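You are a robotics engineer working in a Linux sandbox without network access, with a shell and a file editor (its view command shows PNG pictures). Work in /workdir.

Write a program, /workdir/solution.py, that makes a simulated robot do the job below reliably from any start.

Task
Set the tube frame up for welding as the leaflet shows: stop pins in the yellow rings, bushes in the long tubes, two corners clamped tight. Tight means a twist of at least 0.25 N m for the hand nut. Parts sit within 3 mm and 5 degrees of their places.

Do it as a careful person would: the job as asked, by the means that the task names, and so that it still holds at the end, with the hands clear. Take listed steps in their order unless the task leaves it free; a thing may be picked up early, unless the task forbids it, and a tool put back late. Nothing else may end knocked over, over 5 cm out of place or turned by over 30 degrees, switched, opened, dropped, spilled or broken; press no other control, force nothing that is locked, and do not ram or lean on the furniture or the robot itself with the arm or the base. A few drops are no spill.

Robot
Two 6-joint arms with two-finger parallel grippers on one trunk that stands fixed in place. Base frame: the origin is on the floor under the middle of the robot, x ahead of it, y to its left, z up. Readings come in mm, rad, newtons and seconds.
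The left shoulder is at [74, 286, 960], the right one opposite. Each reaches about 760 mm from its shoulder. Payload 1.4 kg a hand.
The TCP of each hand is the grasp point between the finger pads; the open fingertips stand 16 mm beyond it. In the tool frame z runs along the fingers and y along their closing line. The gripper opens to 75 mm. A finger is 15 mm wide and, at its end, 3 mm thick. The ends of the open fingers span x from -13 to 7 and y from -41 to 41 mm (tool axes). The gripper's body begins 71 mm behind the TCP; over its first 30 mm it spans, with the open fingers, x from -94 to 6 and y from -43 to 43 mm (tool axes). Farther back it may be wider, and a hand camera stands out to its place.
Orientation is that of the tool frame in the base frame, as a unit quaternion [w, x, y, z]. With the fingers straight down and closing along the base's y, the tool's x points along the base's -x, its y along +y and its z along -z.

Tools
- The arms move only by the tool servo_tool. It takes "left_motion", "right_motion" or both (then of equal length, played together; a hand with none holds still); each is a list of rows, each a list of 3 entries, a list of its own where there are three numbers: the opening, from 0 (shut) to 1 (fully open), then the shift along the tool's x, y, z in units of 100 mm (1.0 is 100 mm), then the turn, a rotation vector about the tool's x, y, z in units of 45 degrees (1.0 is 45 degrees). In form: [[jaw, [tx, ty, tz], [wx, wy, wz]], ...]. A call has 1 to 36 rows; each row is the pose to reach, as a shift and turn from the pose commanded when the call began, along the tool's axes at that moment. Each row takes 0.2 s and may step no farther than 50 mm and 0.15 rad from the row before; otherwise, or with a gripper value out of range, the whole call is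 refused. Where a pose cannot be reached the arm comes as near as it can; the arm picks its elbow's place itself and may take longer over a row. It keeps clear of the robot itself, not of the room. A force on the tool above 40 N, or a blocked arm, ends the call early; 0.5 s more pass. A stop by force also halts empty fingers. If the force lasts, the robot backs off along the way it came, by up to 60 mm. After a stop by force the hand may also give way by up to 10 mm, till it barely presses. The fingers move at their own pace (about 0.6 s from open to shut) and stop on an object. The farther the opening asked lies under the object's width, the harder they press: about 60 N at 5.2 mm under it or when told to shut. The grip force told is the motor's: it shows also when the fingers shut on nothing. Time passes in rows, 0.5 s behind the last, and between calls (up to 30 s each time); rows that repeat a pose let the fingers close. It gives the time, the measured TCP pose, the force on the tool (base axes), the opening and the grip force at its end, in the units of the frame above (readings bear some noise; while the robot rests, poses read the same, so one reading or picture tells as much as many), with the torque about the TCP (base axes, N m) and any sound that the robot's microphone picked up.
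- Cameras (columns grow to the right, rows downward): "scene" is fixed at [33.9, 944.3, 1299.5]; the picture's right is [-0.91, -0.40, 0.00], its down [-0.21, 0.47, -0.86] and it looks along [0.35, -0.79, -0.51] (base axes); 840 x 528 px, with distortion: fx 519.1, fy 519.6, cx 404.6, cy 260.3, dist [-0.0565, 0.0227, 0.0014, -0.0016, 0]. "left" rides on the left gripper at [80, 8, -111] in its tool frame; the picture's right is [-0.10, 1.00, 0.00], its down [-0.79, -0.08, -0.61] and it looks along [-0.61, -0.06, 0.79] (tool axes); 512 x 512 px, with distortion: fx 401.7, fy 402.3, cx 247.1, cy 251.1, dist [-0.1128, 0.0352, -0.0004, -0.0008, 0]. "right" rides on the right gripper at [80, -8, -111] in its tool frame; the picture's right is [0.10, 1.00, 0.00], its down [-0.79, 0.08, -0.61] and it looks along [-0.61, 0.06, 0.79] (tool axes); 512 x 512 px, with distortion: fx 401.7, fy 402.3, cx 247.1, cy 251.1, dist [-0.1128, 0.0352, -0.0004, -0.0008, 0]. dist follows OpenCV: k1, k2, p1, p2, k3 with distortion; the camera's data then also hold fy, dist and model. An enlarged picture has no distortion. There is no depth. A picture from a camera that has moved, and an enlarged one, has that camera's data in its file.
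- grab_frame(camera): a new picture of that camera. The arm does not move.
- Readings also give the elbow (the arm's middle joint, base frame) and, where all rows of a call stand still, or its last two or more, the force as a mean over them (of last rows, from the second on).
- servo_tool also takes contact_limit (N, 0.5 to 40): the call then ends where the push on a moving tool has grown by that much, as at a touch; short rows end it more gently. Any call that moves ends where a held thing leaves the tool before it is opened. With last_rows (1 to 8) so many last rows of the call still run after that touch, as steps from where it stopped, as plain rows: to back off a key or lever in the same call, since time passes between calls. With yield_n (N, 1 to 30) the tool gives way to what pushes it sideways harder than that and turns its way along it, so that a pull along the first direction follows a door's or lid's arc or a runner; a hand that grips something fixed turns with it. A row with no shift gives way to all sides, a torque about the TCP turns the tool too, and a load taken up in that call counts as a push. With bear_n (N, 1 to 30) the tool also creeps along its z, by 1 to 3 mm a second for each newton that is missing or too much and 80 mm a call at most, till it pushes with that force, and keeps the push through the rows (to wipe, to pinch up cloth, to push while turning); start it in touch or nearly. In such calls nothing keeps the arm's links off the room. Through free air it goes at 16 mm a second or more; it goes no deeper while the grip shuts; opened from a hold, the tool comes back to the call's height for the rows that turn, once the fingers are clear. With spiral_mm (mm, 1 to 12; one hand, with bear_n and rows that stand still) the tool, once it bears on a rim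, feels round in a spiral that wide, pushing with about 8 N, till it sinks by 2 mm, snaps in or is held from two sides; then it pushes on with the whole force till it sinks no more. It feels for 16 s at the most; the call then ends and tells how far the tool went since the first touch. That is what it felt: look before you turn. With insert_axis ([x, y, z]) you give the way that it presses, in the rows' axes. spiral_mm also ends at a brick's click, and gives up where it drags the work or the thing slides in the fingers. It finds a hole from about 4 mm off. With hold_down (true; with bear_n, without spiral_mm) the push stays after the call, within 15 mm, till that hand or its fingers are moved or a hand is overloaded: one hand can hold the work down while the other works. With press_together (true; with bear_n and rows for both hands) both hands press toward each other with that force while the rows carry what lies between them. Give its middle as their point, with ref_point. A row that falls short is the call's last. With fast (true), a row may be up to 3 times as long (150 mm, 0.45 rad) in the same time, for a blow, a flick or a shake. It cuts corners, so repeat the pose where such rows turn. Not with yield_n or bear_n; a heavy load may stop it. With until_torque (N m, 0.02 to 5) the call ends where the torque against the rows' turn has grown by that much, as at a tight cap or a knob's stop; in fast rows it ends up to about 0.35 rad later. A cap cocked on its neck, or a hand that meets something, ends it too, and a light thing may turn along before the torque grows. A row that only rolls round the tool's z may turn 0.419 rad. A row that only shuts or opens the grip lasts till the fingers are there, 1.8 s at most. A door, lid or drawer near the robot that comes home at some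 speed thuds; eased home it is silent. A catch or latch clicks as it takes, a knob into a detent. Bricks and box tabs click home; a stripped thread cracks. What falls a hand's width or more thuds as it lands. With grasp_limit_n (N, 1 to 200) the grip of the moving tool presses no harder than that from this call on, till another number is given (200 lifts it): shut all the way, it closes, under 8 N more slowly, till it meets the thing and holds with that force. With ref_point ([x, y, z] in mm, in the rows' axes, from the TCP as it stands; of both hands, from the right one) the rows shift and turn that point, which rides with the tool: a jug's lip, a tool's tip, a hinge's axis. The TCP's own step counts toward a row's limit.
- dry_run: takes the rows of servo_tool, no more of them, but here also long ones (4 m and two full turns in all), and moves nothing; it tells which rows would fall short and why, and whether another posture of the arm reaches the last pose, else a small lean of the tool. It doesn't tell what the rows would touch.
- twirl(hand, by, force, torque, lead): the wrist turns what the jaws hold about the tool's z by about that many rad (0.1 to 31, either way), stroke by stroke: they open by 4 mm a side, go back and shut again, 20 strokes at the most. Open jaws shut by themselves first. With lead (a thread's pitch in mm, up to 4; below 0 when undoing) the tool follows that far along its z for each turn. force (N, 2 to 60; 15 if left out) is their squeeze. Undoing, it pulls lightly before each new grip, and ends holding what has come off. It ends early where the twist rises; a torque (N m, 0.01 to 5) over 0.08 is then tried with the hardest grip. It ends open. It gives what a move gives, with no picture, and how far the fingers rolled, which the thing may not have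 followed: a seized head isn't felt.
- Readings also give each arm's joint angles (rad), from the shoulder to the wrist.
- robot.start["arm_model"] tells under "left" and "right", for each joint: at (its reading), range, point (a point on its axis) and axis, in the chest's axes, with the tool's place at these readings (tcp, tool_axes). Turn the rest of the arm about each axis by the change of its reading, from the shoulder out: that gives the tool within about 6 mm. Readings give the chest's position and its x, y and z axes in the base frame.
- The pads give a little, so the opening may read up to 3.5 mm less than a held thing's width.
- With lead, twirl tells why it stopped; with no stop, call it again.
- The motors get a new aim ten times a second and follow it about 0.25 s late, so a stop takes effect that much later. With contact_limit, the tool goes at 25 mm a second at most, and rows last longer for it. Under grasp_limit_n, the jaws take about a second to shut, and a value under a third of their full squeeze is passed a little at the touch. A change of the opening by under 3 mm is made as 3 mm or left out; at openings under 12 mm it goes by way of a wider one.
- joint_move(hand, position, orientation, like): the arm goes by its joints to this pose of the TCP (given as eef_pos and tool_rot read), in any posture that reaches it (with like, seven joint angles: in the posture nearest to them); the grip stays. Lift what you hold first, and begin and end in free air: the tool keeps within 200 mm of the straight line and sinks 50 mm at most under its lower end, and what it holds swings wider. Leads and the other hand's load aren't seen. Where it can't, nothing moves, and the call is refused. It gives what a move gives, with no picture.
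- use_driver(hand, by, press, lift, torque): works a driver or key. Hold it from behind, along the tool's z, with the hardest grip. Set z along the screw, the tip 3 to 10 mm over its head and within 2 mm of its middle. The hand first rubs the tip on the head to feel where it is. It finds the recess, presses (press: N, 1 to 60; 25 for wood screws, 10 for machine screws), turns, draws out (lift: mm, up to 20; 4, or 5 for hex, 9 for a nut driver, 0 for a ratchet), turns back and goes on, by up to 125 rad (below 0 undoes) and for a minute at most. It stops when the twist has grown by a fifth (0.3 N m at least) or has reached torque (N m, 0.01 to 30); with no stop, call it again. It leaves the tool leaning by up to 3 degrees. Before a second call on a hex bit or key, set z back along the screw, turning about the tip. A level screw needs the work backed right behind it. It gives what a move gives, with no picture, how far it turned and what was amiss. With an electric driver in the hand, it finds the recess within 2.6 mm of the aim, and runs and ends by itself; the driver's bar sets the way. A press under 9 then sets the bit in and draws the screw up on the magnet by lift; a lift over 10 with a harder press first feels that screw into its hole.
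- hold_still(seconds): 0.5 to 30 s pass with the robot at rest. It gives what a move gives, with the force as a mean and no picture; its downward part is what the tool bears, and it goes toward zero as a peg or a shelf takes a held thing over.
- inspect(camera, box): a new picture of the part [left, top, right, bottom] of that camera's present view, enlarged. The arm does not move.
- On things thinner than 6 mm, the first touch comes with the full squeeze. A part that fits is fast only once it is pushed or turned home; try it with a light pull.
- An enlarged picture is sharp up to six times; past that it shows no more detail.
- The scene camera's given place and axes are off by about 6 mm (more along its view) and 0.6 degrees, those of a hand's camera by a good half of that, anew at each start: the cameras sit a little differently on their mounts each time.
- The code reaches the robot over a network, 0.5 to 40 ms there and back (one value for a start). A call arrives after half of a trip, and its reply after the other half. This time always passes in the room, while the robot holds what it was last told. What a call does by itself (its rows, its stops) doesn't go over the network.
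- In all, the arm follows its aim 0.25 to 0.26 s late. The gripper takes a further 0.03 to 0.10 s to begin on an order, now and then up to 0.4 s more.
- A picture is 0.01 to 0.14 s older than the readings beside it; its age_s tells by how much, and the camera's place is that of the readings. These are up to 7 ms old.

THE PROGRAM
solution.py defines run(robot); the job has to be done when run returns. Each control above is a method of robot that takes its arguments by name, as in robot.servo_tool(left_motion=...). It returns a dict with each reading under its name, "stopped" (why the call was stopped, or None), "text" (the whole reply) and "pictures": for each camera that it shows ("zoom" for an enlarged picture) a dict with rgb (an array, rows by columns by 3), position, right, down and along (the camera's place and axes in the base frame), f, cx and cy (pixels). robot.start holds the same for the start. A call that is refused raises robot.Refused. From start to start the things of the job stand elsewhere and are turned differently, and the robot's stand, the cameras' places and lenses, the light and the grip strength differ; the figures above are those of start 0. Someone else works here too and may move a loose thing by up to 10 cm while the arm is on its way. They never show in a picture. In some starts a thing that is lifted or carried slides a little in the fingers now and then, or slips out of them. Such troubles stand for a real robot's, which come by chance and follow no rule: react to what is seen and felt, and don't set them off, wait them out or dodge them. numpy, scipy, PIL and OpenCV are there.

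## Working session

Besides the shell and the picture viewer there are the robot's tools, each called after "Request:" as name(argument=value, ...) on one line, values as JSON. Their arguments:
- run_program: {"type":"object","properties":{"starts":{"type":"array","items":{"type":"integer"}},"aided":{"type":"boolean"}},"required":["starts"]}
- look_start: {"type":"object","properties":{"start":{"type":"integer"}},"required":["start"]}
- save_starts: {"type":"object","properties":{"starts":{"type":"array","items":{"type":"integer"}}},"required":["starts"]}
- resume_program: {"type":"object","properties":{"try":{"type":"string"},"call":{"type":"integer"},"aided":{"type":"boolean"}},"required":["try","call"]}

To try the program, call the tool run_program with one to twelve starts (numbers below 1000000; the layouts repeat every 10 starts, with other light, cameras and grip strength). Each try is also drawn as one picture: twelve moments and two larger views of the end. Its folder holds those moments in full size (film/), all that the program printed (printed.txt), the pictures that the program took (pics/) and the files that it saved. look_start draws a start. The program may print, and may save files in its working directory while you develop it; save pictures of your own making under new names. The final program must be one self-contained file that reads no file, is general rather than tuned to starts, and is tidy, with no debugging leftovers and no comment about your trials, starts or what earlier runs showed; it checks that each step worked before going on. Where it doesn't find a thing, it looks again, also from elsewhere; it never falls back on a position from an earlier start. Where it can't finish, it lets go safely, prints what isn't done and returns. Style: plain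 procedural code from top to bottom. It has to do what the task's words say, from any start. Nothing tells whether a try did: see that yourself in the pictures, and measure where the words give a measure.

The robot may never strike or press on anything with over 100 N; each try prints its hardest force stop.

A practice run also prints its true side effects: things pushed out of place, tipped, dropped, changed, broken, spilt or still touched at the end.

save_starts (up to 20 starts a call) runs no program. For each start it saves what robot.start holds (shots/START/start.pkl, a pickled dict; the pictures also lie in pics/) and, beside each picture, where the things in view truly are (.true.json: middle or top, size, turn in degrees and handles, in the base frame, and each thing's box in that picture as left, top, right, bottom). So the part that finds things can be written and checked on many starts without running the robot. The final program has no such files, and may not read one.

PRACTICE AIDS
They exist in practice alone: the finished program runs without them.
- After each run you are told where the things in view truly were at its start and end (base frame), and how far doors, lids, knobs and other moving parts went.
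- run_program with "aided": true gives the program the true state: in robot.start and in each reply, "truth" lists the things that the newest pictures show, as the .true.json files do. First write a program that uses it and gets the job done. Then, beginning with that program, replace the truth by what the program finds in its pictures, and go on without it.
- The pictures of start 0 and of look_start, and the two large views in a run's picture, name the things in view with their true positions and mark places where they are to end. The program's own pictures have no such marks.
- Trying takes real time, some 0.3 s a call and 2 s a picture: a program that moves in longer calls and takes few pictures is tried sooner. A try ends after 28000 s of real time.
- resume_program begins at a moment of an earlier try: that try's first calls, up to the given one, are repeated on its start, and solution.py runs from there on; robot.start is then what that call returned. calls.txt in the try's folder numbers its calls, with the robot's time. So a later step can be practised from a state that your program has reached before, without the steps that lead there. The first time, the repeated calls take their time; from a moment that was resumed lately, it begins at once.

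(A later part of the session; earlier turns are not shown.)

```bash
cd /workdir; cat src/p7*.py src/p8*.py
```

```text
# ---------------------------------------------------------------- moving the arms

def note(reply):
    """Keep the readings, with those of the joints and of the tool merged into one set of joint angles."""
    for hand in SIDE:
        q = np.array(reply[hand + '_joint angles'])[[0, 1, 3, 4, 5, 6]]
        if hand == 'left':
            q = q * [-1, 1, 1, 1, -1, -1] + [0, 0, 0, 0, np.pi, 0]
        tool = shift(reply[hand + '_eef_pos'])
        tool[:3, :3] = Rotation.from_quat(np.roll(reply[hand + '_tool_rot'], -1)).as_matrix()
        noise = np.array([0.2, 0.2, 0.2, 0.001, 0.001, 0.001]) / 0.0007
        miss, effect = step_of(inverse(shoulder(hand) @ chain(q)[-1]) @ tool) / noise, slopes(q) / noise[:, None]
        STATE[hand].update(read=q + np.linalg.solve(effect.T @ effect + np.eye(6), effect.T @ miss),
                           width=reply[hand + '_width'], torque=np.array(reply[hand + '_ft_torque']))


def drive(hand):
    return np.tanh((STATE[hand]['command'] - STATE[hand]['read']) / 0.003)


def tool_now(hand):
    return true_tool(hand, STATE[hand]['read'], drive(hand))


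def jump(hand, q):
    """Go to q by the joints. After a stop this also makes the arm's command known again."""
    q = within_range(q)
    T = shoulder(hand) @ chain(q)[-1]
    note(STATE['robot'].joint_move(hand=hand, position=T[:3, 3].tolist(),
                                   orientation=np.roll(Rotation.from_matrix(T[:3, :3]).as_quat(), 1).tolist()))
    STATE[hand].update(command=q, lost=False)


def play(hand, commands, **limits):
    """Send one row for each set of joint angles. A stop is an error unless limits asked for one."""
    arm, commands = STATE[hand], within_range(commands)
    steps = step_of(inverse(chain(arm['command'])[-1]) @ chain(commands)[-1])
    rows = [[arm['jaw'] / 75, (step[:3] / 100).tolist(), (step[3:] / (45 * DEG)).tolist()] for step in steps]
    reply = STATE['robot'].servo_tool(**{hand + '_motion': rows}, **limits)
    note(reply)
    log_move(hand, commands, reply)  # DBG
    arm['command'] = commands[-1]
    if reply['stopped']:
        arm.update(command=arm['read'], lost=True)
        if not limits:
            raise RuntimeError(f"the {hand} arm stopped: {reply['stopped']}")
    return reply['stopped']


def set_jaw(hand, opening):
    STATE[hand]['jaw'] = min(opening, 75)
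    play(hand, np.array([STATE[hand]['command']] * 2))


def steer(hand, path, pace=1.0, **limits):
    """Make the motors follow the path, starting and ending gently. The command leads each of them by what it
    lately lagged in that direction. Gives the way in which each joint moved last."""
    arm = STATE[hand]
    last, way, commands = arm['read'], np.zeros(6), [arm['command']]
    for q in path:
        moved = abs(q - last) > 0.25 * DEG
        way, last = np.where(moved, np.sign(q - last), way), np.where(moved, q, last)
        commands.append(q + np.select([way > 0, way < 0], arm['leads'], arm['command'] - arm['read']))
    commands = within_range(commands)
    tools = chain(commands)[-1]
    steps = step_of(inverse(tools[:-1]) @ tools[1:])
    efforts = np.max([length(steps[:, :3]) / 44, length(steps[:, 3:]) / 0.135,
                      abs(np.diff(commands, axis=0)).max(1) / 0.16], 0)
    ends = np.r_[0, np.cumsum(efforts / pace + 1e-9)]
    pieces = int(ends[-1] / min(30, 19 / pace)) + 1
    count = int(ends[-1] / pieces) + 4
    speeds = np.minimum(1, np.minimum(np.arange(1, count + 1) / 2, np.arange(count, 0, -1) / 4))
    for piece in range(pieces):
        at = (piece + np.cumsum(speeds) / speeds.sum()) * ends[-1] / pieces
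        if play(hand, np.stack([np.interp(at, ends, column) for column in commands.T], 1), **limits):
            break
    return way


def settle(hand):
    """Wait while the arm lags more than it should and still moves, as it does after it was stretched far."""
    arm = STATE[hand]
    for _ in range(3):
        before, lag = arm['read'], arm['command'] - arm['read']
        if abs(lag - lag.clip(arm['leads'][1], arm['leads'][0])).max() < 0.5 * DEG:
            return
        play(hand, arm['command'][None])
        say('  settled', (lag - lag.clip(arm['leads'][1], arm['leads'][0])) / DEG, (arm['read'] - before) / DEG)  # DBG
        if abs(arm['read'] - before).max() < 0.15 * DEG:
            return


def learn_leads(hand, way, share, spill):
    """After a move through free air, take up a share of the lag that was not foreseen; spill is the share that
    goes to the other direction, as after a change of place or load."""
    arm = STATE[hand]
    settle(hand)
    news = np.select([way > 0, way < 0], arm['command'] - arm['read'] - arm['leads']).clip(-2 * DEG, 2 * DEG)
    arm['leads'] = arm['leads'] + news * np.where([way > 0, way < 0], share, spill)
    half = np.clip((arm['leads'][0] - arm['leads'][1]) / 2, 0.5 * FRICTION_LAG, 1.5 * FRICTION_LAG)
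    arm['leads'] = np.where([way < 0, way > 0], arm['leads'][::-1] + [2 * half, -2 * half], arm['leads'])


def line(start, end):
    step = step_of(inverse(start) @ end)
    return start @ pose_of(np.linspace(0, 1, int(length(step * [1, 1, 1, 100, 100, 100])) + 3)[1:, None] * step)


def glide(hand, stations, pace=0.25, point=10 * Z, **limits):
    """Move straight through the stations. A joint with next to no way to go would stick, so it is left where it
    is. The others make up for it, and for any that is at its end, at the given point of the tool."""
    arm, stations = STATE[hand], [tool_now(hand), *stations]
    poses = np.concatenate([line(start, end) for start, end in zip(stations, stations[1:])])
    path = joints_for(hand, poses, drive(hand))
    moving = abs(path - arm['read']).max(0) > 0.7 * DEG
    if not moving.any():
        return np.zeros(6)
    way = np.where(moving, np.sign(path[-1] - arm['read']), drive(hand))
    wanted, weights = np.where(moving, path, arm['read']), np.array([1, 1, 1, 30, 30, 30])
    path = np.where(moving, within_range(wanted), wanted)
    for q, pose, free in zip(path, poses, moving & (path == wanted)):
        for _ in range(1 if (free == moving).all() else 3):
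            miss = step_of(inverse(true_tool(hand, q, way) @ shift(point)) @ pose @ shift(point)) * weights
            effect = slopes(q)
            effect[:3] += np.cross(effect[3:].T, point).T
            effect *= weights[:, None] * free
            q += np.linalg.solve(effect.T @ effect + 400 * np.eye(6), effect.T @ miss)
    return steer(hand, path, pace, **limits)


def levers(hand, q, point):
    """How the point of the tool moves with each joint, per rad."""
    effect = slopes(q)
    return true_tool(hand, q)[:3, :3] @ (effect[:3] + np.cross(effect[3:].T, point).T)


def pressing(hand, path, point, force):
    """The path with each joint so far ahead that the point of the tool pushes with the force, in newtons."""
    return np.array([q + force @ levers(hand, q, point) / STIFFNESS for q in path])


def relax(hand):
    """Stop pushing on whatever the hand touches."""
    arm = STATE[hand]
    play(hand, np.linspace(arm['command'], arm['read'] + arm['leads'].mean(0), 5)[1:])


def gap_between(goal, tool, point):
    return carry(goal, [point])[0] - carry(tool, [point])[0]


def gap_to(hand, goal, point):
    return gap_between(goal, tool_now(hand), point)


def trim(hand, goal, point, tolerance, span=0, slant=Z):
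    """Bring the point of the tool to its place in the goal pose by small moves of elbow and wrist, which stick least.
    tolerance is (across, along slant); a wrong turn about the vertical counts as it does at the distance span."""
    arm = STATE[hand]
    for _ in range(7):
        now, miss = tool_now(hand), gap_to(hand, goal, point)
        angle = step_of(goal @ inverse(now))[5]
        miss = np.r_[miss - slant * np.clip(miss[2], -tolerance[1], tolerance[1]), span * angle]
        say('  trim', miss, (arm['command'] - arm['read']) / DEG)  # DBG
        if length(miss) < tolerance[0]:
            return
        effect = np.vstack([levers(hand, arm['read'], point), span * now[2, :3] @ slopes(arm['read'])[3:]])
        effect *= [0, 0, abs(miss[2]) > 0.3, 1, 1, span > 0]
        change = np.linalg.solve(effect.T @ effect + 200 * np.eye(6), effect.T @ miss).clip(-2 * DEG, 2 * DEG)
        change *= abs(change) * length(effect.T) > 0.4
        if not change.any():
            return
        slack = np.select([change > 0, change < 0], arm['leads'] - arm['command'] + arm['read'])
        play(hand, (arm['command'] + 0.8 * change + 0.55 * slack * (slack * change > 0))[None])


def shove(hand, goal, point, span, weight):
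    """Slide what the hand grips until the point of the tool is at its place in the goal pose. The hand takes some
    of the weight, pushes and twists harder step by step, and eases off as the part yields. The links give a little."""
    arm, twist, way = STATE[hand], 0.0, 0.0
    former_gap, former_angle = gap_to(hand, goal, point) * [1, 1, 0], step_of(goal @ inverse(tool_now(hand)))[5]
    force = 0.15 * weight * former_gap / max(1.5, length(former_gap))
    for _ in range(22):
        now, q = tool_now(hand), arm['read']
        gap, angle = gap_to(hand, goal, point) * [1, 1, 0], step_of(goal @ inverse(now))[5]
        miss = gap + 0.25 * force
        say('  shove', miss[:2], angle / DEG, force, twist, (arm['command'] - q) / DEG, gap_to(hand, goal, point)[2])  # DBG
        if length(np.r_[miss, span * angle]) < 0.55 or length(force) > 1.5 + 0.6 * weight:
            return
        force, heading = force + 0.28 * (gap - former_gap), unit(miss)
        force = 0.7 * force + 0.3 * max(force @ heading, 0) * heading + 0.19 * miss / max(1, length(miss) / 2.5)
        twist += 7000 * (np.clip(angle, -0.03, 0.03) + angle - former_angle)
        former_gap, former_angle = gap, angle
        change = joints_for(hand, shift(miss) @ about(carry(now, [point])[0], angle) @ now) - joints_for(hand, now)
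        torques = (force + 0.4 * weight * Z) @ levers(hand, q, point) + twist * now[2, :3] @ slopes(q)[3:]
        way = 0.5 * way + 0.4 * np.tanh(change / (0.1 * DEG))
        lead = arm['leads'].mean(0) + way * (arm['leads'][0] - arm['leads'][1]) / 2
        play(hand, (q + torques / STIFFNESS + lead)[None])


def approach(hand, goal, point, tolerance, span=0):
    learn_leads(hand, glide(hand, [goal], 0.3, point), 0.4, 0.2)
    trim(hand, goal, point, tolerance, span)


def rise(hand, height):
    way = glide(hand, [shift(height * Z) @ tool_now(hand)], 0.4)
    if STATE[hand]['lost']:
        jump(hand, STATE[hand]['read'])
    elif height > 25:
        learn_leads(hand, way, 0.5, 0.4)


def hand_points(hand):
    """Points on the hand and on what it holds, in the tool's frame."""
    arm, held = STATE[hand], STATE[hand]['held']
    points = [BODY, finger_points(max(arm['width'], arm['jaw']), 0)]
    return np.vstack(points + ([carry(arm['grip'], part_points(held['kind']))] if held else []))


def travel(hand, goal, jaw=None):
    """Go to the joint angles in an arch over everything, once the other arm is out of the way."""
    arm, other = STATE[hand], STATE[[name for name in SIDE if name != hand][0]]
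    if not other['parked']:
        park(other['name'])
    jaw = arm['jaw'] if jaw is None else min(jaw, 75)
    if overlap(height_map(STATE['things']), tool_now(hand), finger_points(0, arm['width'] / 2), 5) < 0:
        arm['jaw'] = jaw
    heights, points = widen(height_map(STATE['things'], [arm['held']]), 18).clip(TALLEST - 5), hand_points(hand)
    share = np.linspace(0, 1, 61)[:, None]
    tools = true_tool(hand, arm['read'] + share * (goal - arm['read']))
    inward = (arm_base(hand, arm['errors'])[:3, 3] - tools[:, :3, 3]) * [1, 1, 0]
    routes = []
    for pull in (0, -50, 40, 90, 150):
        pulled = shift(inward / length(inward)[:, None] * pull * np.sin(np.pi * share)) @ tools
        lift = overlap(heights, pulled, points, 15).clip(0)
        lift = np.minimum(np.maximum.accumulate(lift), np.maximum.accumulate(lift[::-1])[::-1])
        way = np.r_[0, np.cumsum(length(np.diff(pulled[:, :3, 3], axis=0)))]
        lift = np.maximum(0, (lift - 0.8 * np.maximum(0, abs(way - way[:, None]) - 10)).max(1))
        over = shift(lift[:, None] * Z) @ pulled
        path = joints_for(hand, np.concatenate([line(tools[0], over[0]), over, line(over[-1], tools[-1])]))
        reached = true_tool(hand, within_range(joints_for(hand, over)))
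        faults = overlap(heights, reached, points, 10).clip(0) + crowding(hand, reached)
        routes.append((lift.max() + 0.5 * abs(pull) + 20 * faults.max(), path))
    path = min(routes, key=lambda route: route[0])[1]
    arm['parked'] = False
    way = steer(hand, path + np.linspace(0, 1, len(path))[:, None] * (goal - path[-1]), 0.7 if arm['held'] else 1.0)
    if abs(arm['command'] - arm['read']).max() > 5 * DEG:
        jump(hand, goal)
    else:
        learn_leads(hand, way, 0.5, 0.4)
    if arm['jaw'] != jaw:
        set_jaw(hand, jaw)


def polar(hand, degrees, radius, height, tilt):
    """Joint angles for a hand that points outward from its shoulder, turned by the degrees to its own side."""
    return unchain(spin(Z, degrees * DEG * SIDE[hand]) @ downward([radius, 0, height - 960], 0, tilt * DEG))


def park(hand):
    travel(hand, polar(hand, 55, 270, 1000, 3))
    STATE[hand]['parked'] = True


# ---------------------------------------------------------------- looking about

PARTS = {'rack': 1, 'long tube': 2, 'short tube': 2, 'bar': 2, 'nut': 2, 'bush': 2, 'washer': 2, 'pin': 8}


def snap(hand):
    arm = STATE[hand]
    picture = STATE['robot'].grab_frame(camera=hand)['pictures'][hand]
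    view = make_view(hand, picture, arm['read'], drive(hand), arm['width'])
    log_view(view)  # DBG
    return view


def look(hand):
    """A new view, set right by the plate where that shows. With an empty hand it also refines the arm's errors."""
    view = snap(hand)
    before = view['camera']  # DBG
    sighting = sight_plate(view, view['camera'], 0.7)
    if sighting: say('sight', step_of(mount(hand) @ inverse(before) @ view['camera'] @ inverse(mount(hand))) / [1, 1, 1, DEG, DEG, DEG])  # DBG
    if sighting and not STATE[hand]['held']:
        STATE[hand]['sightings'].append(sighting)
        calibrate(hand)
    return view


def lookouts(hand, clearance):
    """Many tool poses from which the hand may take a picture."""
    low, high = [-1.5, 170, -170, -0.6, -0.5, -1.7], [1.5, 680, 130, 1.0, 0.5, 1.7]
    bearing, radius, height, pitch, side, roll = np.random.default_rng(0).uniform(low, high, (9000, 6)).T
    tools = arm_base(hand, STATE[hand]['errors']) @ spin(Z, bearing) @ shift(np.c_[radius, 0 * radius, height]) \
        @ spin(Y, np.pi - pitch) @ spin(X, side) @ spin(Z, roll)
    places = carry(inverse(STATE['floor']), tools[:, :3, 3])
    apart = length(places[:, :2] + [-60, 300 * SIDE[hand]])
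    tools = tools[(strain(hand, tools) < 0.1) & (places[:, 0] > 230) & (apart > 340)]
    heights = widen(height_map(STATE['things']), 30).clip(TALLEST - 10)
    return tools[overlap(heights, tools, np.vstack([BODY, finger_points(0, 0)[::4]]), clearance) < 0]


def visibility(hand, tools, spots, heights, sharp):
    """From 0 to 1, how well the camera at each tool pose shows each spot; nearer than sharp is no better."""
    cameras = (tools @ mount(hand)).astype(np.float32)
    seen = carry(inverse(cameras), spots)
    across, down = (seen[..., k] / np.maximum(seen[..., 2], 1) for k in (0, 1))
    inside = (abs(across) < 0.56) & (down > -0.56) & (down < np.minimum(0.4, abs(across) * 1.2 - 0.22))
    rays = (cameras[:, None, :3, 3] - spots) / length(seen)[..., None]
    for distance in (22, 35, 55, 85, 130, 190):
        inside &= height_at(heights, spots + distance * rays) < spots[:, 2] + distance * rays[..., 2]
    return inside * np.clip(rays[..., 2] / 0.5 - 0.6, 0, 1) * np.minimum(1, sharp / length(seen)) ** 2


def look_over(spots, count, sharp=330, without=()):
    """Take views that together show the spots best, unlike the views taken lately for the same end."""
    heights = height_map(STATE['things'], without)
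    poses = {hand: lookouts(hand, 30) for hand in SIDE}
    worth = np.vstack([visibility(hand, some, spots, heights, sharp) for hand in SIDE
                       for some in np.array_split(poses[hand], 20)])
    options = [(hand, T) for hand in SIDE for T in poses[hand]]
    eyes = np.array([(T @ mount(hand))[:3, 3] for hand, T in options])
    ease = np.array([0.8 if STATE[hand]['parked'] and count < 4 else 1.0 for hand, _ in options])
    need, chosen = np.ones(len(spots)), []
    for _ in range(count):
        fresh = np.clip(length(eyes[:, None] - STATE['eyes'][-count - (10 if sharp < 250 else 3):]).min(1) / 90, 0.3, 1)
        best = np.argmax(worth @ need * ease * fresh)
        need *= 1 - 0.7 * worth[best]
        STATE['eyes'].append(eyes[best])
        chosen.append((options[best][0], joints_for(*options[best])))
    views = []
    for hand, q in sorted(chosen, key=lambda one: (STATE[one[0]]['parked'], one[0], -one[1][0] * SIDE[one[0]])):
        travel(hand, q, 0)
        views.append(look(hand))
    return views


def find_plate():
    """Find the plate and each arm's errors against it."""
    for hand in SIDE:
        jump(hand, polar(hand, 55, 270, 1000, 3))
    views = []
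    for hand in SIDE:
        for pose in ((-15, 380, 1060, 28), (-48, 380, 1060, 28), (-35, 280, 1010, 3)):
            travel(hand, polar(hand, *pose), 0)
            views.append(snap(hand))
    middle = rough_plate(views)
    if middle is None:
        raise RuntimeError('the plate was not found')
    STATE['floor'] = shift(-middle) @ STATE['floor']
    STATE['things'] = [part('leaflet', shift([130, y, TABLE])) for y in (-120, 120)]
    for hand in list(SIDE)[::-1]:
        tools = lookouts(hand, 55)
        worth = visibility(hand, tools, GRID, height_map([]), 260).sum(1)
        q = joints_for(hand, tools[worth > 0.45 * worth.max()])
        own = [view for view in views if view['hand'] == hand]
        for _ in range(3):
            chosen = [view['q'] for view in own]
            for _ in range(7):
                chosen.append(q[length(q[:, None] - chosen).min(1).argmax()])
            for pose in sorted(chosen[len(own):], key=lambda pose: pose[5]):
                travel(hand, pose, 0)
                own.append(snap(hand))
            STATE[hand].update(errors=ERROR_MEAN.copy(), sightings=[])
            if learn_errors(hand, own):
                break
        else:
            raise RuntimeError(f'the {hand} camera could not measure the plate')
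        say(hand, len(STATE[hand]['sightings']), calibrate(hand), STATE[hand]['errors'][0] / DEG, STATE[hand]['errors'][4, :3])  # DBG
        views = [view for view in views if view['hand'] != hand] + own
    STATE['things'] = find_leaflet(views) or STATE['things']
    return views


def table_spots(step):
    spots = box(np.arange(-220, 360, step), np.arange(-590, 591, step), (TABLE + 24,))
    spots[:, 2] = height_at(height_map(STATE['things']), spots) + 24
    return spots[spots[:, 2] < 55]


def missing(kind):
    return PARTS[kind] - sum(thing['kind'] == kind for thing in STATE['things'])


def search(kinds, views, near=np.zeros(3), within=np.inf):
    """Find the missing parts of these kinds in the views, looking closer at doubtful finds and taking more views."""
    spots = table_spots(min(36, within / 6))
    spots = spots[length(spots[:, :2] - near[:2]) < within]
    for attempt, sure in enumerate((0.8, 0.78, 0.76)):
        doubtful = [thing for kind in kinds if missing(kind)
                    for thing in discover(views, kind, missing(kind), near, within, sure)[:missing(kind) + 1]]
        if attempt == 2 or not any(missing(kind) for kind in kinds):
            break
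        for thing in doubtful:
            views += look_over(thing['T'][:3, 3] + square(10, 10), 2, 200)
        if attempt or not doubtful:
            views += look_over(spots, 8 if within > 200 else 3, 260)
    for thing in doubtful:
        if thing['score'] > 0.62 and missing(thing['kind']):
            STATE['things'].append(thing)
    places = [thing['T'][:2, 3] for thing in STATE['things']] + list(STATE.get('table', GRID[:, :2]))
    STATE['table'] = np.min(places, 0), np.max(places, 0)


def forget(thing):
    STATE['things'] = [other for other in STATE['things'] if other is not thing]


def review(sought, within):
    """Look over the region round the sought part's last place for it, and for any other that has left its place.
    If that place is its goal, it may well be there after all."""
    near, kinds = sought['T'][:3, 3], set()
    spots = near + square(10, 10)
    if misplacement(sought)[0] > 0.1:
        forget(sought)
        spots, kinds = table_spots(within / 6), {sought['kind']}
    views = look_over(spots[length(spots[:, :2] - near[:2]) < within], 3, 240, [sought])
    for thing in [thing for thing in STATE['things'] if thing['kind'] in GRIPS and not thing['placed']]:
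        kind, T, heights = thing['kind'], thing['T'], height_map(STATE['things'], [thing])
        close = [view for view in views if length(view['camera'][:3, 3] - T[:3, 3]) < 380
                 and match(view, kind, T, heights)[1] > 0.5]
        if close and locate(close, kind, [(0, T)], 6, heights)[0] < 0.42:
            say('GONE', kind, T[:3, 3])  # DBG
            forget(thing)
            kinds.add(kind)
    search([kind for kind in PARTS if kind in kinds], views, near, within + 60 * (len(kinds) > 1))
    say('REVIEWED', len(views), {kind: missing(kind) for kind in kinds}, [(t['kind'], round(t['score'], 2), t['T'][:3, 3].round(), t['T'][:3, 2].round(2)) for t in STATE['things'][-1:]])  # DBG


def take_stock():
    STATE.update(floor=shift([0, 0, -770]), things=[])
    for hand in SIDE:
        STATE[hand].update(errors=ERROR_MEAN.copy(), sightings=[])
    views = find_plate()
    views += look_over(table_spots(36), 16)
    search(list(PARTS), views)
```

```bash
cd /workdir; cat v.sh; for s in 81 85 86 87 89; do echo "== $s"; grep -n -B3 -A3 MISHAP runs/026_start$s/log.txt | cut -c1-170 | head -70; done
```

```text
#!/bin/bash
# v.sh run start lo hi [exclude-regex]
awk -v lo=$3 -v hi=$4 '/^\[/{c=substr($1,2)+0; if(c>=lo&&c<=hi){$2="";$3="";print}}' /workdir/runs/$(printf %03d $1)_start$2/log.txt | grep -v -E "checkpoint|${5:-zzzz}" | sed 's/np.float64//; s/\([0-9]\.[0-9][0-9]\)[0-9]*/\1/g; s/[a-z]* joints allow a turn[^|]*//' | tr -s ' ' | cut -c1-${6:-140}
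== 81
345-[458 750s 48:21] MOVE bush [ 216.96 -365.57  -15.  ] [75.7  -0.64] right 1.7 [35/0>35/0 gaps [8, 8]]
346-[460 754s 48:25]   settled [ 0.    0.2   0.   -0.54  0.    0.  ] [-0.09  0.02  0.01 -0.26 -0.01 -0.02]
347-[461 754s 48:27] seen bush 0.01 [-0. -0. -0.] [-7.16  0.16 -2.44]
348:[461 754s 48:27] MISHAP a bush is not where it should be
349-[464 758s 48:31]   settled [ 0.   -0.08 -0.97  0.61  0.    0.  ] [-0.06 -0.02 -0.02  0.09 -0.08 -0.06]
350-[470 766s 48:44] REVIEWED 3 {'bush': 0} [('bush', np.float64(0.95), array([ 294., -402.,  -15.]), array([-0.,  0.,  1.]))]
351-[470 766s 48:44] checkpoint bush
== 85
19-[92 190s 33:55]   trim [-1.29 -0.48 -0.04  0.  ] [-0.11  0.57  0.68 -0.59 -0.15  0.47]
20-[93 191s 33:56] closed 22.8 [-0.19  0.33 -0.58 -0.16 -0.2   0.18]
21-[94 193s 33:59] REPLY right joints allow a turn about the tool's z of: [0.349, -3.84] | stopped in row 7 (right hand): the held thing left the tool; the commanded pose
22:[94 193s 33:59] MISHAP the right arm stopped: stopped in row 7 (right hand): the held thing left the tool; the commanded pose is now the measured one
23-[99 200s 34:08] sight [ 0.49  0.29  0.12  0.07 -0.01 -0.11]
24-[101 203s 34:13] sight [-0.23 -0.54  0.22  0.12  0.07  0.04]
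25-[103 208s 34:24] sight [-0.2   0.04  0.42 -0.04  0.05  0.08]
--
112-[194 344s 38:57]   pushed [ 0.39 -1.16 -0.35  0.57 -0.17  0.24] [ 0.08  0.84 -0.41 -0.09  0.17  0.1 ]
113-[197 348s 39:03] sight [-0.39 -0.71  0.17  0.04 -0.02  0.06]
114-[197 348s 39:03] PUT pin 0.37 [ 0.  0. -0.] [4.28 8.96 0.36]
115:[197 348s 39:03] MISHAP a pin is not where it was left
116-[201 354s 39:14] sight [ 0.43  0.06  0.04 -0.03  0.04 -0.11]
117-[204 362s 39:26] sight [ 0.56  0.38 -0.34  0.09  0.02  0.1 ]
118-[208 374s 39:39]   settled [ 0.    0.4  -1.41  0.37  0.    0.  ] [-0.01 -0.    0.    0.    0.   -0.  ]
--
476-[616 1032s 53:31]   pushed [ 2.5   0.27  2.37  0.39 -0.12  0.28] [ 0.12  0.86 -0.12  0.02  0.27  0.06]
477-[617 1034s 53:33]   pushed [ 2.41  0.32  2.41  0.39 -0.11  0.27] [ 0.12  0.87 -0.13  0.48  0.27  0.06]
478-[620 1037s 53:37] PUT bush 0.09 [ 0. -0.  0.] [-1.93 -7.81 -2.28]
479:[620 1037s 53:37] MISHAP a bush is not where it was left
480-[624 1044s 53:44] sight [-0.28  0.39  0.37 -0.07  0.01 -0.02]
481-[631 1062s 54:03]   settled [ 0.    0.95 -1.72  0.53 -0.11  0.25] [-0.   -0.01 -0.01 -0.02  0.02 -0.  ]
482-[632 1062s 54:04] sight [ 0.78 -0.44  0.    0.01 -0.02 -0.1 ]
--
509-[662 1121s 55:23]   dip [ 1.66 -0.15  5.86] [-1.19  0.24 -1.69  0.35  0.34  0.17] [ 0.09  1.25 -0.47  0.14 -0.16 -0.12]
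510-[665 1125s 55:26]   settled [ 0.   -0.63  0.    0.    0.    0.  ] [-0.   -0.01 -0.    0.   -0.    0.  ]
511-[666 1125s 55:27] PUT bush 0.38 [ 0.   -4.96 -0.96] [-1.34  2.79 -0.42]
512:[666 1125s 55:27] MISHAP a bush is not where it was left
513-[675 1141s 55:43] REVIEWED 3 {'bush': 0} [('bush', np.float64(0.91), array([ 77., 377., -23.]), array([-0.48, -0.86,  0.19]))]
514-[675 1141s 55:43] checkpoint bush
515-[675 1141s 55:51] MOVE bush [ 76.61 376.81 -23.  ] [74.84 -0.5 ] left 4.0 [48/0>-30/0 gaps [8, 8]]
== 86
86-[165 302s 37:09]   trim [-0.67  1.22  0.   -0.  ] [-0.11  0.43  0.33 -0.43 -0.34 -0.05]
87-[166 303s 37:10] closed 22.8 [ 1.1  -0.32  0.39  0.21  0.16 -0.19]
88-[167 305s 37:15] REPLY left joints allow a turn about the tool's z of: [2.094, -2.094] | stopped in row 7 (left hand): the held thing left the tool; the commanded pose
89:[167 305s 37:15] MISHAP the left arm stopped: stopped in row 7 (left hand): the held thing left the tool; the commanded pose is now the measured one
90-[172 313s 37:28]   settled [ 0.   -0.66  0.12  0.    0.    0.  ] [ 0.01  0.01  0.   -0.   -0.    0.  ]
91-[173 313s 37:29] sight [ 0.16  0.1   0.47 -0.09  0.04  0.01]
92-[175 317s 37:35] sight [-0.17 -0.13 -0.21  0.    0.    0.02]
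--
96-[178 324s 37:47] MOVE pin [ 170.33 -294.54  -13.5 ] [ 100. -100.] right 2.1 [38/0>38/0 gaps [8, 8]]
97-[181 334s 37:59]   settled [ 0.28  0.    0.78 -1.01  0.09  0.  ] [ 0.01 -0.01 -0.    0.   -0.    0.  ]
98-[182 334s 38:01] seen pin 0.05 [0. 0. 0.] [ 3.6  -5.12  1.66]
99:[182 334s 38:01] MISHAP a pin is not where it should be
100-[185 338s 38:05]   settled [ 0.14 -1.36  0.84 -0.11  0.06  0.06] [0. 0. 0. 0. 0. 0.]
101-[189 345s 38:18]   settled [ 0.18  0.   -0.96  0.74  0.13  0.  ] [ 0.01  0.   -0.   -0.   -0.    0.  ]
102-[193 352s 38:31] REVIEWED 3 {'pin': 0} [('pin', np.float64(0.89), array([ 219., -364.,  -14.]), array([-0., -0.,  1.]))]
--
202-[313 547s 43:12] checkpoint pin
203-[313 547s 43:14] DRAG pin [147.42 -53.63 -22.  ] [-0.12 -0.99  0.  ] left 5.03 3.44 24 [ 20.84 118.18   0.  ] [300.  35.  45.]
204-[315 557s 43:21] seen pin 0.42 [ 0.    4.72 -0.  ] [-0.11 -0.38 -1.46]
205:[315 557s 43:21] MISHAP a pin is not where it should be
206-[319 565s 43:29] sight [ 0.1   0.01  0.2  -0.06 -0.01  0.05]
207-[321 567s 43:32] sight [ 0.08  0.21  0.39 -0.03 -0.05  0.02]
208-[323 569s 43:35] sight [ 0.11 -0.11  0.16 -0.05 -0.03  0.15]
--
443-[591 1006s 53:05]   trim [0.41 0.8  0.   0.  ] [ 0.02  0.76 -0.07  0.22  0.11  0.1 ]
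444-[592 1007s 53:07] closed 24.7 [ 0.36 -1.   -1.21  0.13 -0.93  0.02]
445-[593 1010s 53:10] REPLY left joints allow a turn about the tool's z of: [0.349, -3.84] | stopped in row 8 (left hand): the held thing left the tool; the commanded pos
446:[593 1010s 53:10] MISHAP the left arm stopped: stopped in row 8 (left hand): the held thing left the tool; the commanded pose is now the measured one
447-[604 1029s 53:38] REVIEWED 3 {'short tube': 0} [('short tube', np.float64(0.91), array([-24., 470., -22.]), array([-0., -0.,  1.]))]
448-[604 1029s 53:38] checkpoint short tube
449-[604 1029s 53:38] MOVE short tube [-23.94 470.16 -21.5 ] [  0.  125.3] left 0.2 [0/0>0/0 gaps [8, 8]]
== 87
14-[82 140s 33:43] MOVE pin [ 153.87 -136.84  -13.5 ] [ 100. -100.] right 0.2 [10/0>9/0 gaps [8, 8]]
15-[84 163s 33:58] sight [ 0.85  0.02  0.06 -0.04 -0.    0.07]
16-[84 163s 33:58] seen pin 0.1 [ 0. -0. -0.] [5.42 3.28 1.2 ]
17:[84 163s 33:58] MISHAP a pin is not where it should be
18-[87 167s 34:01]   settled [-0.07 -0.26 -0.71  0.55  0.    0.  ] [-0.07  0.01  0.01  0.   -0.01 -0.1 ]
19-[91 173s 34:11] sight [-0.09 -0.45  0.68  0.02  0.   -0.  ]
20-[93 177s 34:18] sight [ 0.49 -0.01  0.12 -0.02  0.06 -0.01]
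--
443-[580 926s 52:15] closed 21.8 [-0.61  0.31 -2.22  0.04 -0.01 -0.26]
444-[582 929s 52:18]   settled [ 0.    0.   -1.01  0.6  -0.1   0.  ] [ 0.01 -0.04  0.08  0.08  0.03  0.  ]
445-[583 932s 52:21] REPLY right joints allow a turn about the tool's z of: [1.396, -2.618] | stopped in row 6 (right hand): the held thing left the tool; the commanded p
446:[583 932s 52:21] MISHAP the right arm stopped: stopped in row 6 (right hand): the held thing left the tool; the commanded pose is now the measured one
447-[589 943s 52:30]   settled [-0.07 -0.5   1.28 -0.74 -0.09  0.  ] [ 0.   -0.01 -0.    0.    0.    0.  ]
448-[596 956s 52:42] GONE washer [ 247.13 -328.43  -29.5 ]
449-[596 956s 52:47] REVIEWED 3 {'washer': 0, 'bar': 0} [('washer', np.float64(0.96), array([ 205., -340.,  -30.]), array([-0., -0.,  1.]))]
--
669-[831 1325s 00:33]   pushed [26.72 -5.15  3.78  0.6  -4.26 -0.13] [0.15 1.46 0.66 0.85 0.3  0.08]
670-[832 1325s 00:35] grip 1.04 1.04 [-0.19 -0.01  0.29  0.05]
671-[832 1325s 00:35]   MISS 7 [20.73 13.89] -19.58 news [ 0.   -0.03 -0.5 ]
672:[833 1327s 00:40] MISHAP a washer would not go in
673-[836 1335s 00:53] grip 0.82 0.79 [ 0.01  0.17 -0.03 -0.04]
674-[837 1337s 00:55]   trim [3.12 1.03 0.   0.  ] [-0.07  0.16  0.51 -0.58 -0.09 -0.56]
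675-[838 1338s 00:56]   trim [1.86 0.62 1.17 0.  ] [-0.06  0.08  0.02 -0.16 -0.24 -0.18]
== 89
237-[332 546s 44:08]   trim [ 0.52  0.29  0.   -0.42] [ 0.09  0.37  0.03  0.09 -0.29 -0.05]
238-[333 547s 44:09] closed 24.8 [-0.86 -0.64 -1.12 -0.13  0.45 -0.31]
239-[334 549s 44:12] REPLY left joints allow a turn about the tool's z of: [1.745, -2.269] | stopped in row 8 (left hand): the held thing left the tool; the commanded pos
240:[334 549s 44:12] MISHAP the left arm stopped: stopped in row 8 (left hand): the held thing left the tool; the commanded pose is now the measured one
241-[344 566s 44:30] sight [-0.19 -0.14 -0.2   0.04  0.03  0.  ]
242-[344 566s 44:43] REVIEWED 3 {'long tube': 0} [('long tube', np.float64(0.96), array([  1., 308., -22.]), array([-0.,  0.,  1.]))]
243-[344 566s 44:43] checkpoint long tube
```

```bash
cd /workdir; ./v.sh 26 87 770 850 'settled|sight ' 150 | head -90
```

```text
[770 dip [ 3.67 -0.02 8.15] [ 8.87 1.43 -1.09 -0.26 -1.28 -0.06] [-0.14 0.67 0.56 1.63 0.07 -0.08]
[771 pushed [ 9.05 -0.11 10.02 -0.09 -1.31 -0. ] [-0.02 0.67 0.1 -0.31 0.05 0.01]
[772 pushed [15.21 -0.93 2.63 0.11 -2.72 -0.21] [-0.06 1. 0.37 0.43 -0.03 0.01]
[773 pushed [20.32 -1.27 2.39 0.16 -3.78 -0.38] [-0.09 1.17 0.31 0.71 -0. 0.03]
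[774 grip 0.84 0.83 [-0.36 -0.16 0.57 0.08]
[774 MISS 2 [16.51 14.65] -19.42 news [ 0.42 0.04 -0.5 ]
[776 trim [ 3.1 -0.21 -0.48 -0. ] [-0.15 -0.51 0.26 0.13 -0.03 0.01]
[777 trim [2.07 1.87 0. 0. ] [-0.04 -0.4 0.52 -1.21 0.36 0.04]
[778 trim [ 0.51 2.05 -0.07 0. ] [-0.05 -0.3 0.17 -0.81 -0.03 -0.07]
[779 trim [ 0.36 0.24 -0.63 0. ] [-0.23 -0.3 0.14 -0.71 -0.48 -0.1 ]
[780 trim [-0.92 -0.27 -1.15 0. ] [-0.17 -0.3 0.39 -0.88 -0.45 -0.07]
[781 trim [ 0.5 -1.62 -0.63 -0. ] [-0.23 -0.27 0.41 -0.83 -0.07 0.01]
[782 trim [-0.4 0.79 0. 0. ] [ 0.02 -0.27 0.2 -0.61 0.5 0.02]
[784 dip [2.9 0.13 7.4 ] [ 7.31 0.07 2.64 0.18 -1.56 0.01] [-0.07 1.53 0.59 0.79 0.06 -0.08]
[785 pushed [12.08 -1.56 16.69 0.37 -2.33 -0.09] [-0.01 0.58 0.69 -0.03 0.04 0.01]
[786 pushed [12.34 -2.17 6.1 0.43 -2.35 -0.04] [ 0.04 0.54 0.13 -0.19 0.04 0.02]
[787 pushed [18.88 -2.63 2.84 0.5 -3.79 -0.22] [0. 0.97 0.54 0.35 0.07 0.01]
[788 pushed [24.65 -2.89 2.76 0.62 -5.17 -0.45] [-0.06 1.2 0.29 1.16 0.02 0.01]
[789 grip 0.88 0.86 [ 0.12 0.16 -0.21 0.04]
[789 MISS 3 [17.99 14.53] -19.15 news [ 0.1 -0.06 -0.5 ]
[791 trim [-1.55 0.71 -2.7 0. ] [ 0.03 -0.4 -0.28 0.37 0.14 0.01]
[792 trim [ 0.05 -1.6 -2.03 -0. ] [-0.05 -0.4 0.46 -0.74 0.12 0.03]
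[793 trim [0.2 0.59 0. 0. ] [-0.16 -0.39 0.36 -0.82 -0.23 -0.07]
[794 dip [ 2.46 -0.32 7.56] [ 7.35 -1.53 2.87 0.06 -1.45 0.15] [ 0.01 1.72 0.45 1.17 0.12 -0.09]
[795 pushed [10.45 -2.14 15.45 0.17 -1.74 -0.06] [-0.02 0.58 0.58 -0.28 0.02 0.01]
[796 pushed [16.66 -2.89 2.94 0.26 -2.85 -0.05] [-0.03 1.06 0.77 -0.15 0.03 -0.08]
[797 pushed [22.51 -4.55 3.06 0.46 -4.14 -0.22] [0.04 1.31 0.68 0.96 0.05 0.02]
[798 grip 0.97 0.96 [ 0.39 0.17 -0.66 0.04]
[798 MISS 4 [17.47 13.45] -19.04 news [ 0.07 0.03 -0.5 ]
[800 trim [4.03 0.19 0. 0. ] [-0.01 -0.35 0.04 0.2 0.04 -0.1 ]
[801 trim [1.55 1.95 0. 0. ] [ 0.07 -0.37 -0. -0.28 0.3 0.04]
[802 trim [ 1.57 0.63 -0.06 0. ] [-0.03 -0.4 -0.01 -0.48 -0.1 -0.08]
[803 trim [ 0.09 -0.32 -1.13 0. ] [-0.07 -0.37 -0.01 -0.32 0.16 0.02]
[804 trim [-1.16 -0.4 -1.57 0. ] [-0.01 -0.39 0.46 -0.8 0.13 0.02]
[805 trim [ 0.69 -0.48 0. 0. ] [-0.15 -0.39 0.39 -0.86 -0.22 -0.05]
[806 trim [-0.56 0.98 0. 0. ] [ 0.06 -0.37 0.4 -0.85 0.37 -0. ]
[808 dip [2.95 0.6 7.65] [ 9.71 -1.59 -0.64 0.82 -1.56 0.25] [ 0.07 0.74 0.29 2.46 -0.01 -0.09]
[809 pushed [10.11 -0.7 9.85 0.72 -1.49 0.05] [-0.03 0.61 0.16 -0.38 -0.04 -0.05]
[810 pushed [17.98 -2.37 3.63 0.95 -3.25 -0.16] [ 0. 1.05 0.5 0.65 -0.04 0.02]
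[811 pushed [24.57 -3.74 3.46 1.14 -4.77 -0.24] [ 0.04 1.29 0.3 1.27 -0.01 0.02]
[812 grip 1.03 1.04 [-0.09 -0.21 0.16 0.07]
[812 MISS 5 [21.19 13.57] -19.21 news [ 0.02 -0.04 -0.5 ]
[814 trim [ 1.47 0.91 -0.62 0. ] [ 0.18 -0.52 -0.38 0.03 -0.07 0.02]
[815 trim [-0.81 -1.01 -2.2 0. ] [ 0.15 -0.5 0.38 -0.7 -0.08 0.04]
[816 trim [-0.5 -1.05 -1.15 -0. ] [ 0.16 -0.42 0.4 -0.6 0.05 0.2 ]
[817 trim [ 0.29 -0.26 0. -0. ] [ 0.15 -0.43 0.26 -0.49 0.31 0.2 ]
[818 dip [3.09 0.32 7.61] [ 6.86 0.36 -2.48 -0.58 -0.49 0.23] [0.16 0.62 0.31 1.82 0.51 0.08]
[819 pushed [ 7.33 0.42 7.56 -0.47 -0. 0.21] [ 0.06 0.28 0.55 -0.91 0.24 0.03]
[820 pushed [15.46 -0.29 3.61 -0.34 -1.74 -0.04] [0.01 0.99 0.54 0.56 0.25 0.04]
[821 pushed [22.07 -1.57 3.71 -0.15 -3.32 -0.22] [0.04 1.38 0.29 1.25 0.26 0.09]
[822 grip 0.9 0.94 [-0.22 -0.23 0.41 -0.07]
[822 MISS 6 [19.19 16.21] -19.39 news [ 0.02 0.07 -0.5 ]
[824 trim [1.99 1.21 0. 0. ] [ 0.12 -0.55 0.19 0.14 0.13 0.03]
[825 trim [1.82 1.36 0. 0. ] [ 0.15 -0.56 0.16 -0.47 0.44 0.07]
[826 trim [ 1.19 0.04 -0.43 -0. ] [ 0.04 -0.47 0.05 -0.3 0.33 0.07]
[827 trim [-0.26 0.03 -0.36 0. ] [ 0.03 -0.44 0.08 -0.32 0.29 0.05]
[828 dip [ 3.52 -0.27 8.36] [10.08 -0.35 3.72 -0.03 -1.32 0.02] [-0.01 1.41 0.68 1.42 0.42 0.01]
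[829 pushed [13.15 -2.9 15.63 0.28 -1.45 0.1 ] [ 0.13 0.25 0.77 -0.49 0.29 0.1 ]
[830 pushed [20.99 -4.46 3.89 0.5 -2.92 0.06] [0.16 0.95 0.88 0.02 0.27 0.04]
[831 pushed [26.72 -5.15 3.78 0.6 -4.26 -0.13] [0.15 1.46 0.66 0.85 0.3 0.08]
[832 grip 1.04 1.04 [-0.19 -0.01 0.29 0.05]
[832 MISS 7 [20.73 13.89] -19.58 news [ 0. -0.03 -0.5 ]
[833 MISHAP a washer would not go in
[836 grip 0.82 0.79 [ 0.01 0.17 -0.03 -0.04]
[837 trim [3.12 1.03 0. 0. ] [-0.07 0.16 0.51 -0.58 -0.09 -0.56]
[838 trim [1.86 0.62 1.17 0. ] [-0.06 0.08 0.02 -0.16 -0.24 -0.18]
[839 trim [-1.85 -0.29 0. -0. ] [-0.18 -0.01 0.68 -0.57 -0.43 -0.21]
[840 trim [0.45 0.67 0.58 0. ] [-0.11 -0.15 0.3 -0.15 0.02 -0.19]
[841 trim [1.07 0.03 0.81 0. ] [-0.11 -0.02 -0.58 0.17 -0.18 -0.27]
[842 trim [-0.49 0.85 0. -0. ] [-0.09 -0.05 -0.44 -0.01 -0.13 -0.09]
[843 trim [-1.12 0.44 0.69 -0. ] [-0.12 -0.11 -0.64 0.51 -0.31 -0.14]
[845 dip [0.74 0.23 3.63] [ 0.48 -0.25 0.52 0.05 0.32 -0.5 ] [-0.03 0.78 0.22 -0.25 0.1 -0.07]
[850 PUT washer 1.02 [-0. -0. -0.] [ 2.93 -0.01 0.33]
```

```bash
cd /workdir; ./v.sh 26 85 180 235 'settled|sight |trim' 150 | head -40; echo; ./v.sh 26 85 595 700 'settled|sight |trim' 150 | head -50
```

```text
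[181 closed 22.8 [-0.33 0.12 0.12 0.1 -0.22 -0.23]
[184 grip 0.87 0.9 [ 0.54 0.01 -0.33 -0.07]
[193 dip [1.26 1.13 4.25] [ 0.19 -0.72 -6.37 0.66 0.04 0.16] [ 0.06 0.49 -0.33 0.13 0.18 0.08]
[194 pushed [ 0.39 -1.16 -0.35 0.57 -0.17 0.24] [ 0.08 0.84 -0.41 -0.09 0.17 0.1 ]
[197 PUT pin 0.37 [ 0. 0. -0.] [4.28 8.96 0.36]
[197 MISHAP a pin is not where it was left
[209 REVIEWED 3 {} [('pin', (0.87), array([ -50., -150., 2.]), array([0., 0., 1.]))]
[209 MOVE pin [ -85.11 -335.14 -13.5 ] [-100. 100.] right 1.3 [29/0>29/0 gaps [8, 8]]
[213 seen pin 0.93 [-0. 0. 0.] [ 0.03 -1.48 -0.87]
[216 closed 23.0 [-2.05 -0.28 -1.41 -0.15 -0.12 0.23]
[219 grip 1.01 1.01 [ 0.31 0.01 -0.33 -0.1 ]
[224 dip [1.12 0.94 5.1 ] [-0.14 0.86 -3.83 0.34 0.05 0.04] [ 0.03 0.87 -0.46 0.08 0.23 0.14]
[225 pushed [ 0.68 -0.45 6.47 0.42 0.06 0.18] [ 0.11 0.34 0.43 -0.81 0.23 0.13]
[226 pushed [ 0.43 0.02 -0.56 0.41 0.08 0.15] [ 0.08 0.47 0.33 -0.87 0.21 0.11]
[229 PUT pin 0.87 [ 0. 0. -0.] [ 0.56 0.65 -0.91]
[229 MOVE pin [ -96.25 -476.64 -13.5 ] [-50. 150.] right 3.4 [49/0>50/0 gaps [8, 8]]
[231 seen pin 1.01 [-0. -0. -0.] [-0.47 -1.98 -0.31]

[595 dip [ 2.15 -3.3 5.06] [-2.27 1.09 -2.34 -0.57 0.73 0.12] [0.07 1.44 0.06 0.09 0.23 0.23]
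[598 PUT bush 0.98 [-0. 0.03 0.01] [-1.75 -1.8 -2.39]
[598 MOVE bush [-126.75 -276.8 -23. ] [74.84 -0.5 ] right 2.1 [-37/0>41/0 gaps [8, 8]]
[601 seen bush 0.98 [ 0. -0.27 -0.05] [ 0.45 -1.24 -1.65]
[605 closed 22.5 [ 0.68 0.45 -2.43 -0.46 -0.2 -0.32]
[609 grip -0.01 0.5 [ 0. -0. 0. 0.]
[615 dip [1.58 1.03 7.21] [-1.39 -1.17 -7.34 0.59 0.78 0.03] [ 0.13 0.55 -0.18 -0.63 0.38 0.07]
[616 pushed [ 2.5 0.27 2.37 0.39 -0.12 0.28] [ 0.12 0.86 -0.12 0.02 0.27 0.06]
[617 pushed [ 2.41 0.32 2.41 0.39 -0.11 0.27] [ 0.12 0.87 -0.13 0.48 0.27 0.06]
[620 PUT bush 0.09 [ 0. -0. 0.] [-1.93 -7.81 -2.28]
[620 MISHAP a bush is not where it was left
[632 GONE bush [74.84 -0.5 21. ]
[632 REVIEWED 3 {'bush': 0} [('bush', (0.93), array([150., -2., -23.]), array([-0.76, -0.62, 0.19]))]
[632 DRAG bush [149.51 -2.1 -23. ] [-0.76 -0.62 0.19] left 8.02 7.4 24 [ 7.81 44.32 0. ] [320. 40. -30.]
[634 seen bush 0.93 [-0. 0.33 0.06] [-0.38 -0.16 -1.33]
[637 touch [ 1.1 2.66 3.22 -0.55 -0.43 -0.19] [ 0.14 1.28 -1.54 0.84 -0.12 -0.34]
[638 drawn [1.14 1.81 2.25] [ 0.7 -0.76 -0.61 0.98 -0. 0.54]
[648 REVIEWED 3 {'bush': 0} [('bush', (0.93), array([160., 34., -23.]), array([-0.82, -0.54, 0.19]))]
[648 DRAGGED [159.98 34.15 -23. -56.65 -0.82 -0.54 0.19] [157.32 42.22 -23. -50.46 -0.76 -0.62 0.19]
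[648 MOVE bush [159.98 34.15 -23. ] [ 75. 375.] left 10.2 [29/0>29/0 gaps [3, 8]] ROUGH 44
[650 seen bush 0.91 [-0. -0.11 -0.02] [ 1.69 -0.99 -2.02]
[655 closed 25.6 [ 0.2 -0.05 -1.15 -0.13 0.02 -0.23]
[662 dip [ 1.66 -0.15 5.86] [-1.19 0.24 -1.69 0.35 0.34 0.17] [ 0.09 1.25 -0.47 0.14 -0.16 -0.12]
[666 PUT bush 0.38 [ 0. -4.96 -0.96] [-1.34 2.79 -0.42]
[666 MISHAP a bush is not where it was left
[675 REVIEWED 3 {'bush': 0} [('bush', (0.91), array([ 77., 377., -23.]), array([-0.48, -0.86, 0.19]))]
[675 MOVE bush [ 76.61 376.81 -23. ] [74.84 -0.5 ] left 4.0 [48/0>-30/0 gaps [8, 8]]
[677 seen bush 0.94 [-0. 0.26 0.05] [ 1.06 1.2 -1.21]
[680 closed 22.5 [ 0.12 0.42 -0.94 -0.1 -0.67 0.11]
[684 grip 0.99 1.0 [-0.62 -0.29 0.85 0.1 ]
[687 dip [-0.09 -1.21 3.79] [ 1.45 1.6 -4.23 -0.19 -0.76 -0.62] [-0.01 0.76 -1.05 0.42 0.14 -0.25]
[688 pushed [ 0.06 -0.6 12.22 -0.05 -0.62 -0.39] [ 0.03 0.36 -0.83 -0.14 0.06 -0.28]
[689 pushed [ 0.89 0.17 -1.85 0.03 -0.6 -0.43] [-0.01 0.43 -0.73 0.07 0.05 -0.27]
[692 PUT bush 1.0 [0. 0. 0.] [ 0.02 0.48 -1.22]
```

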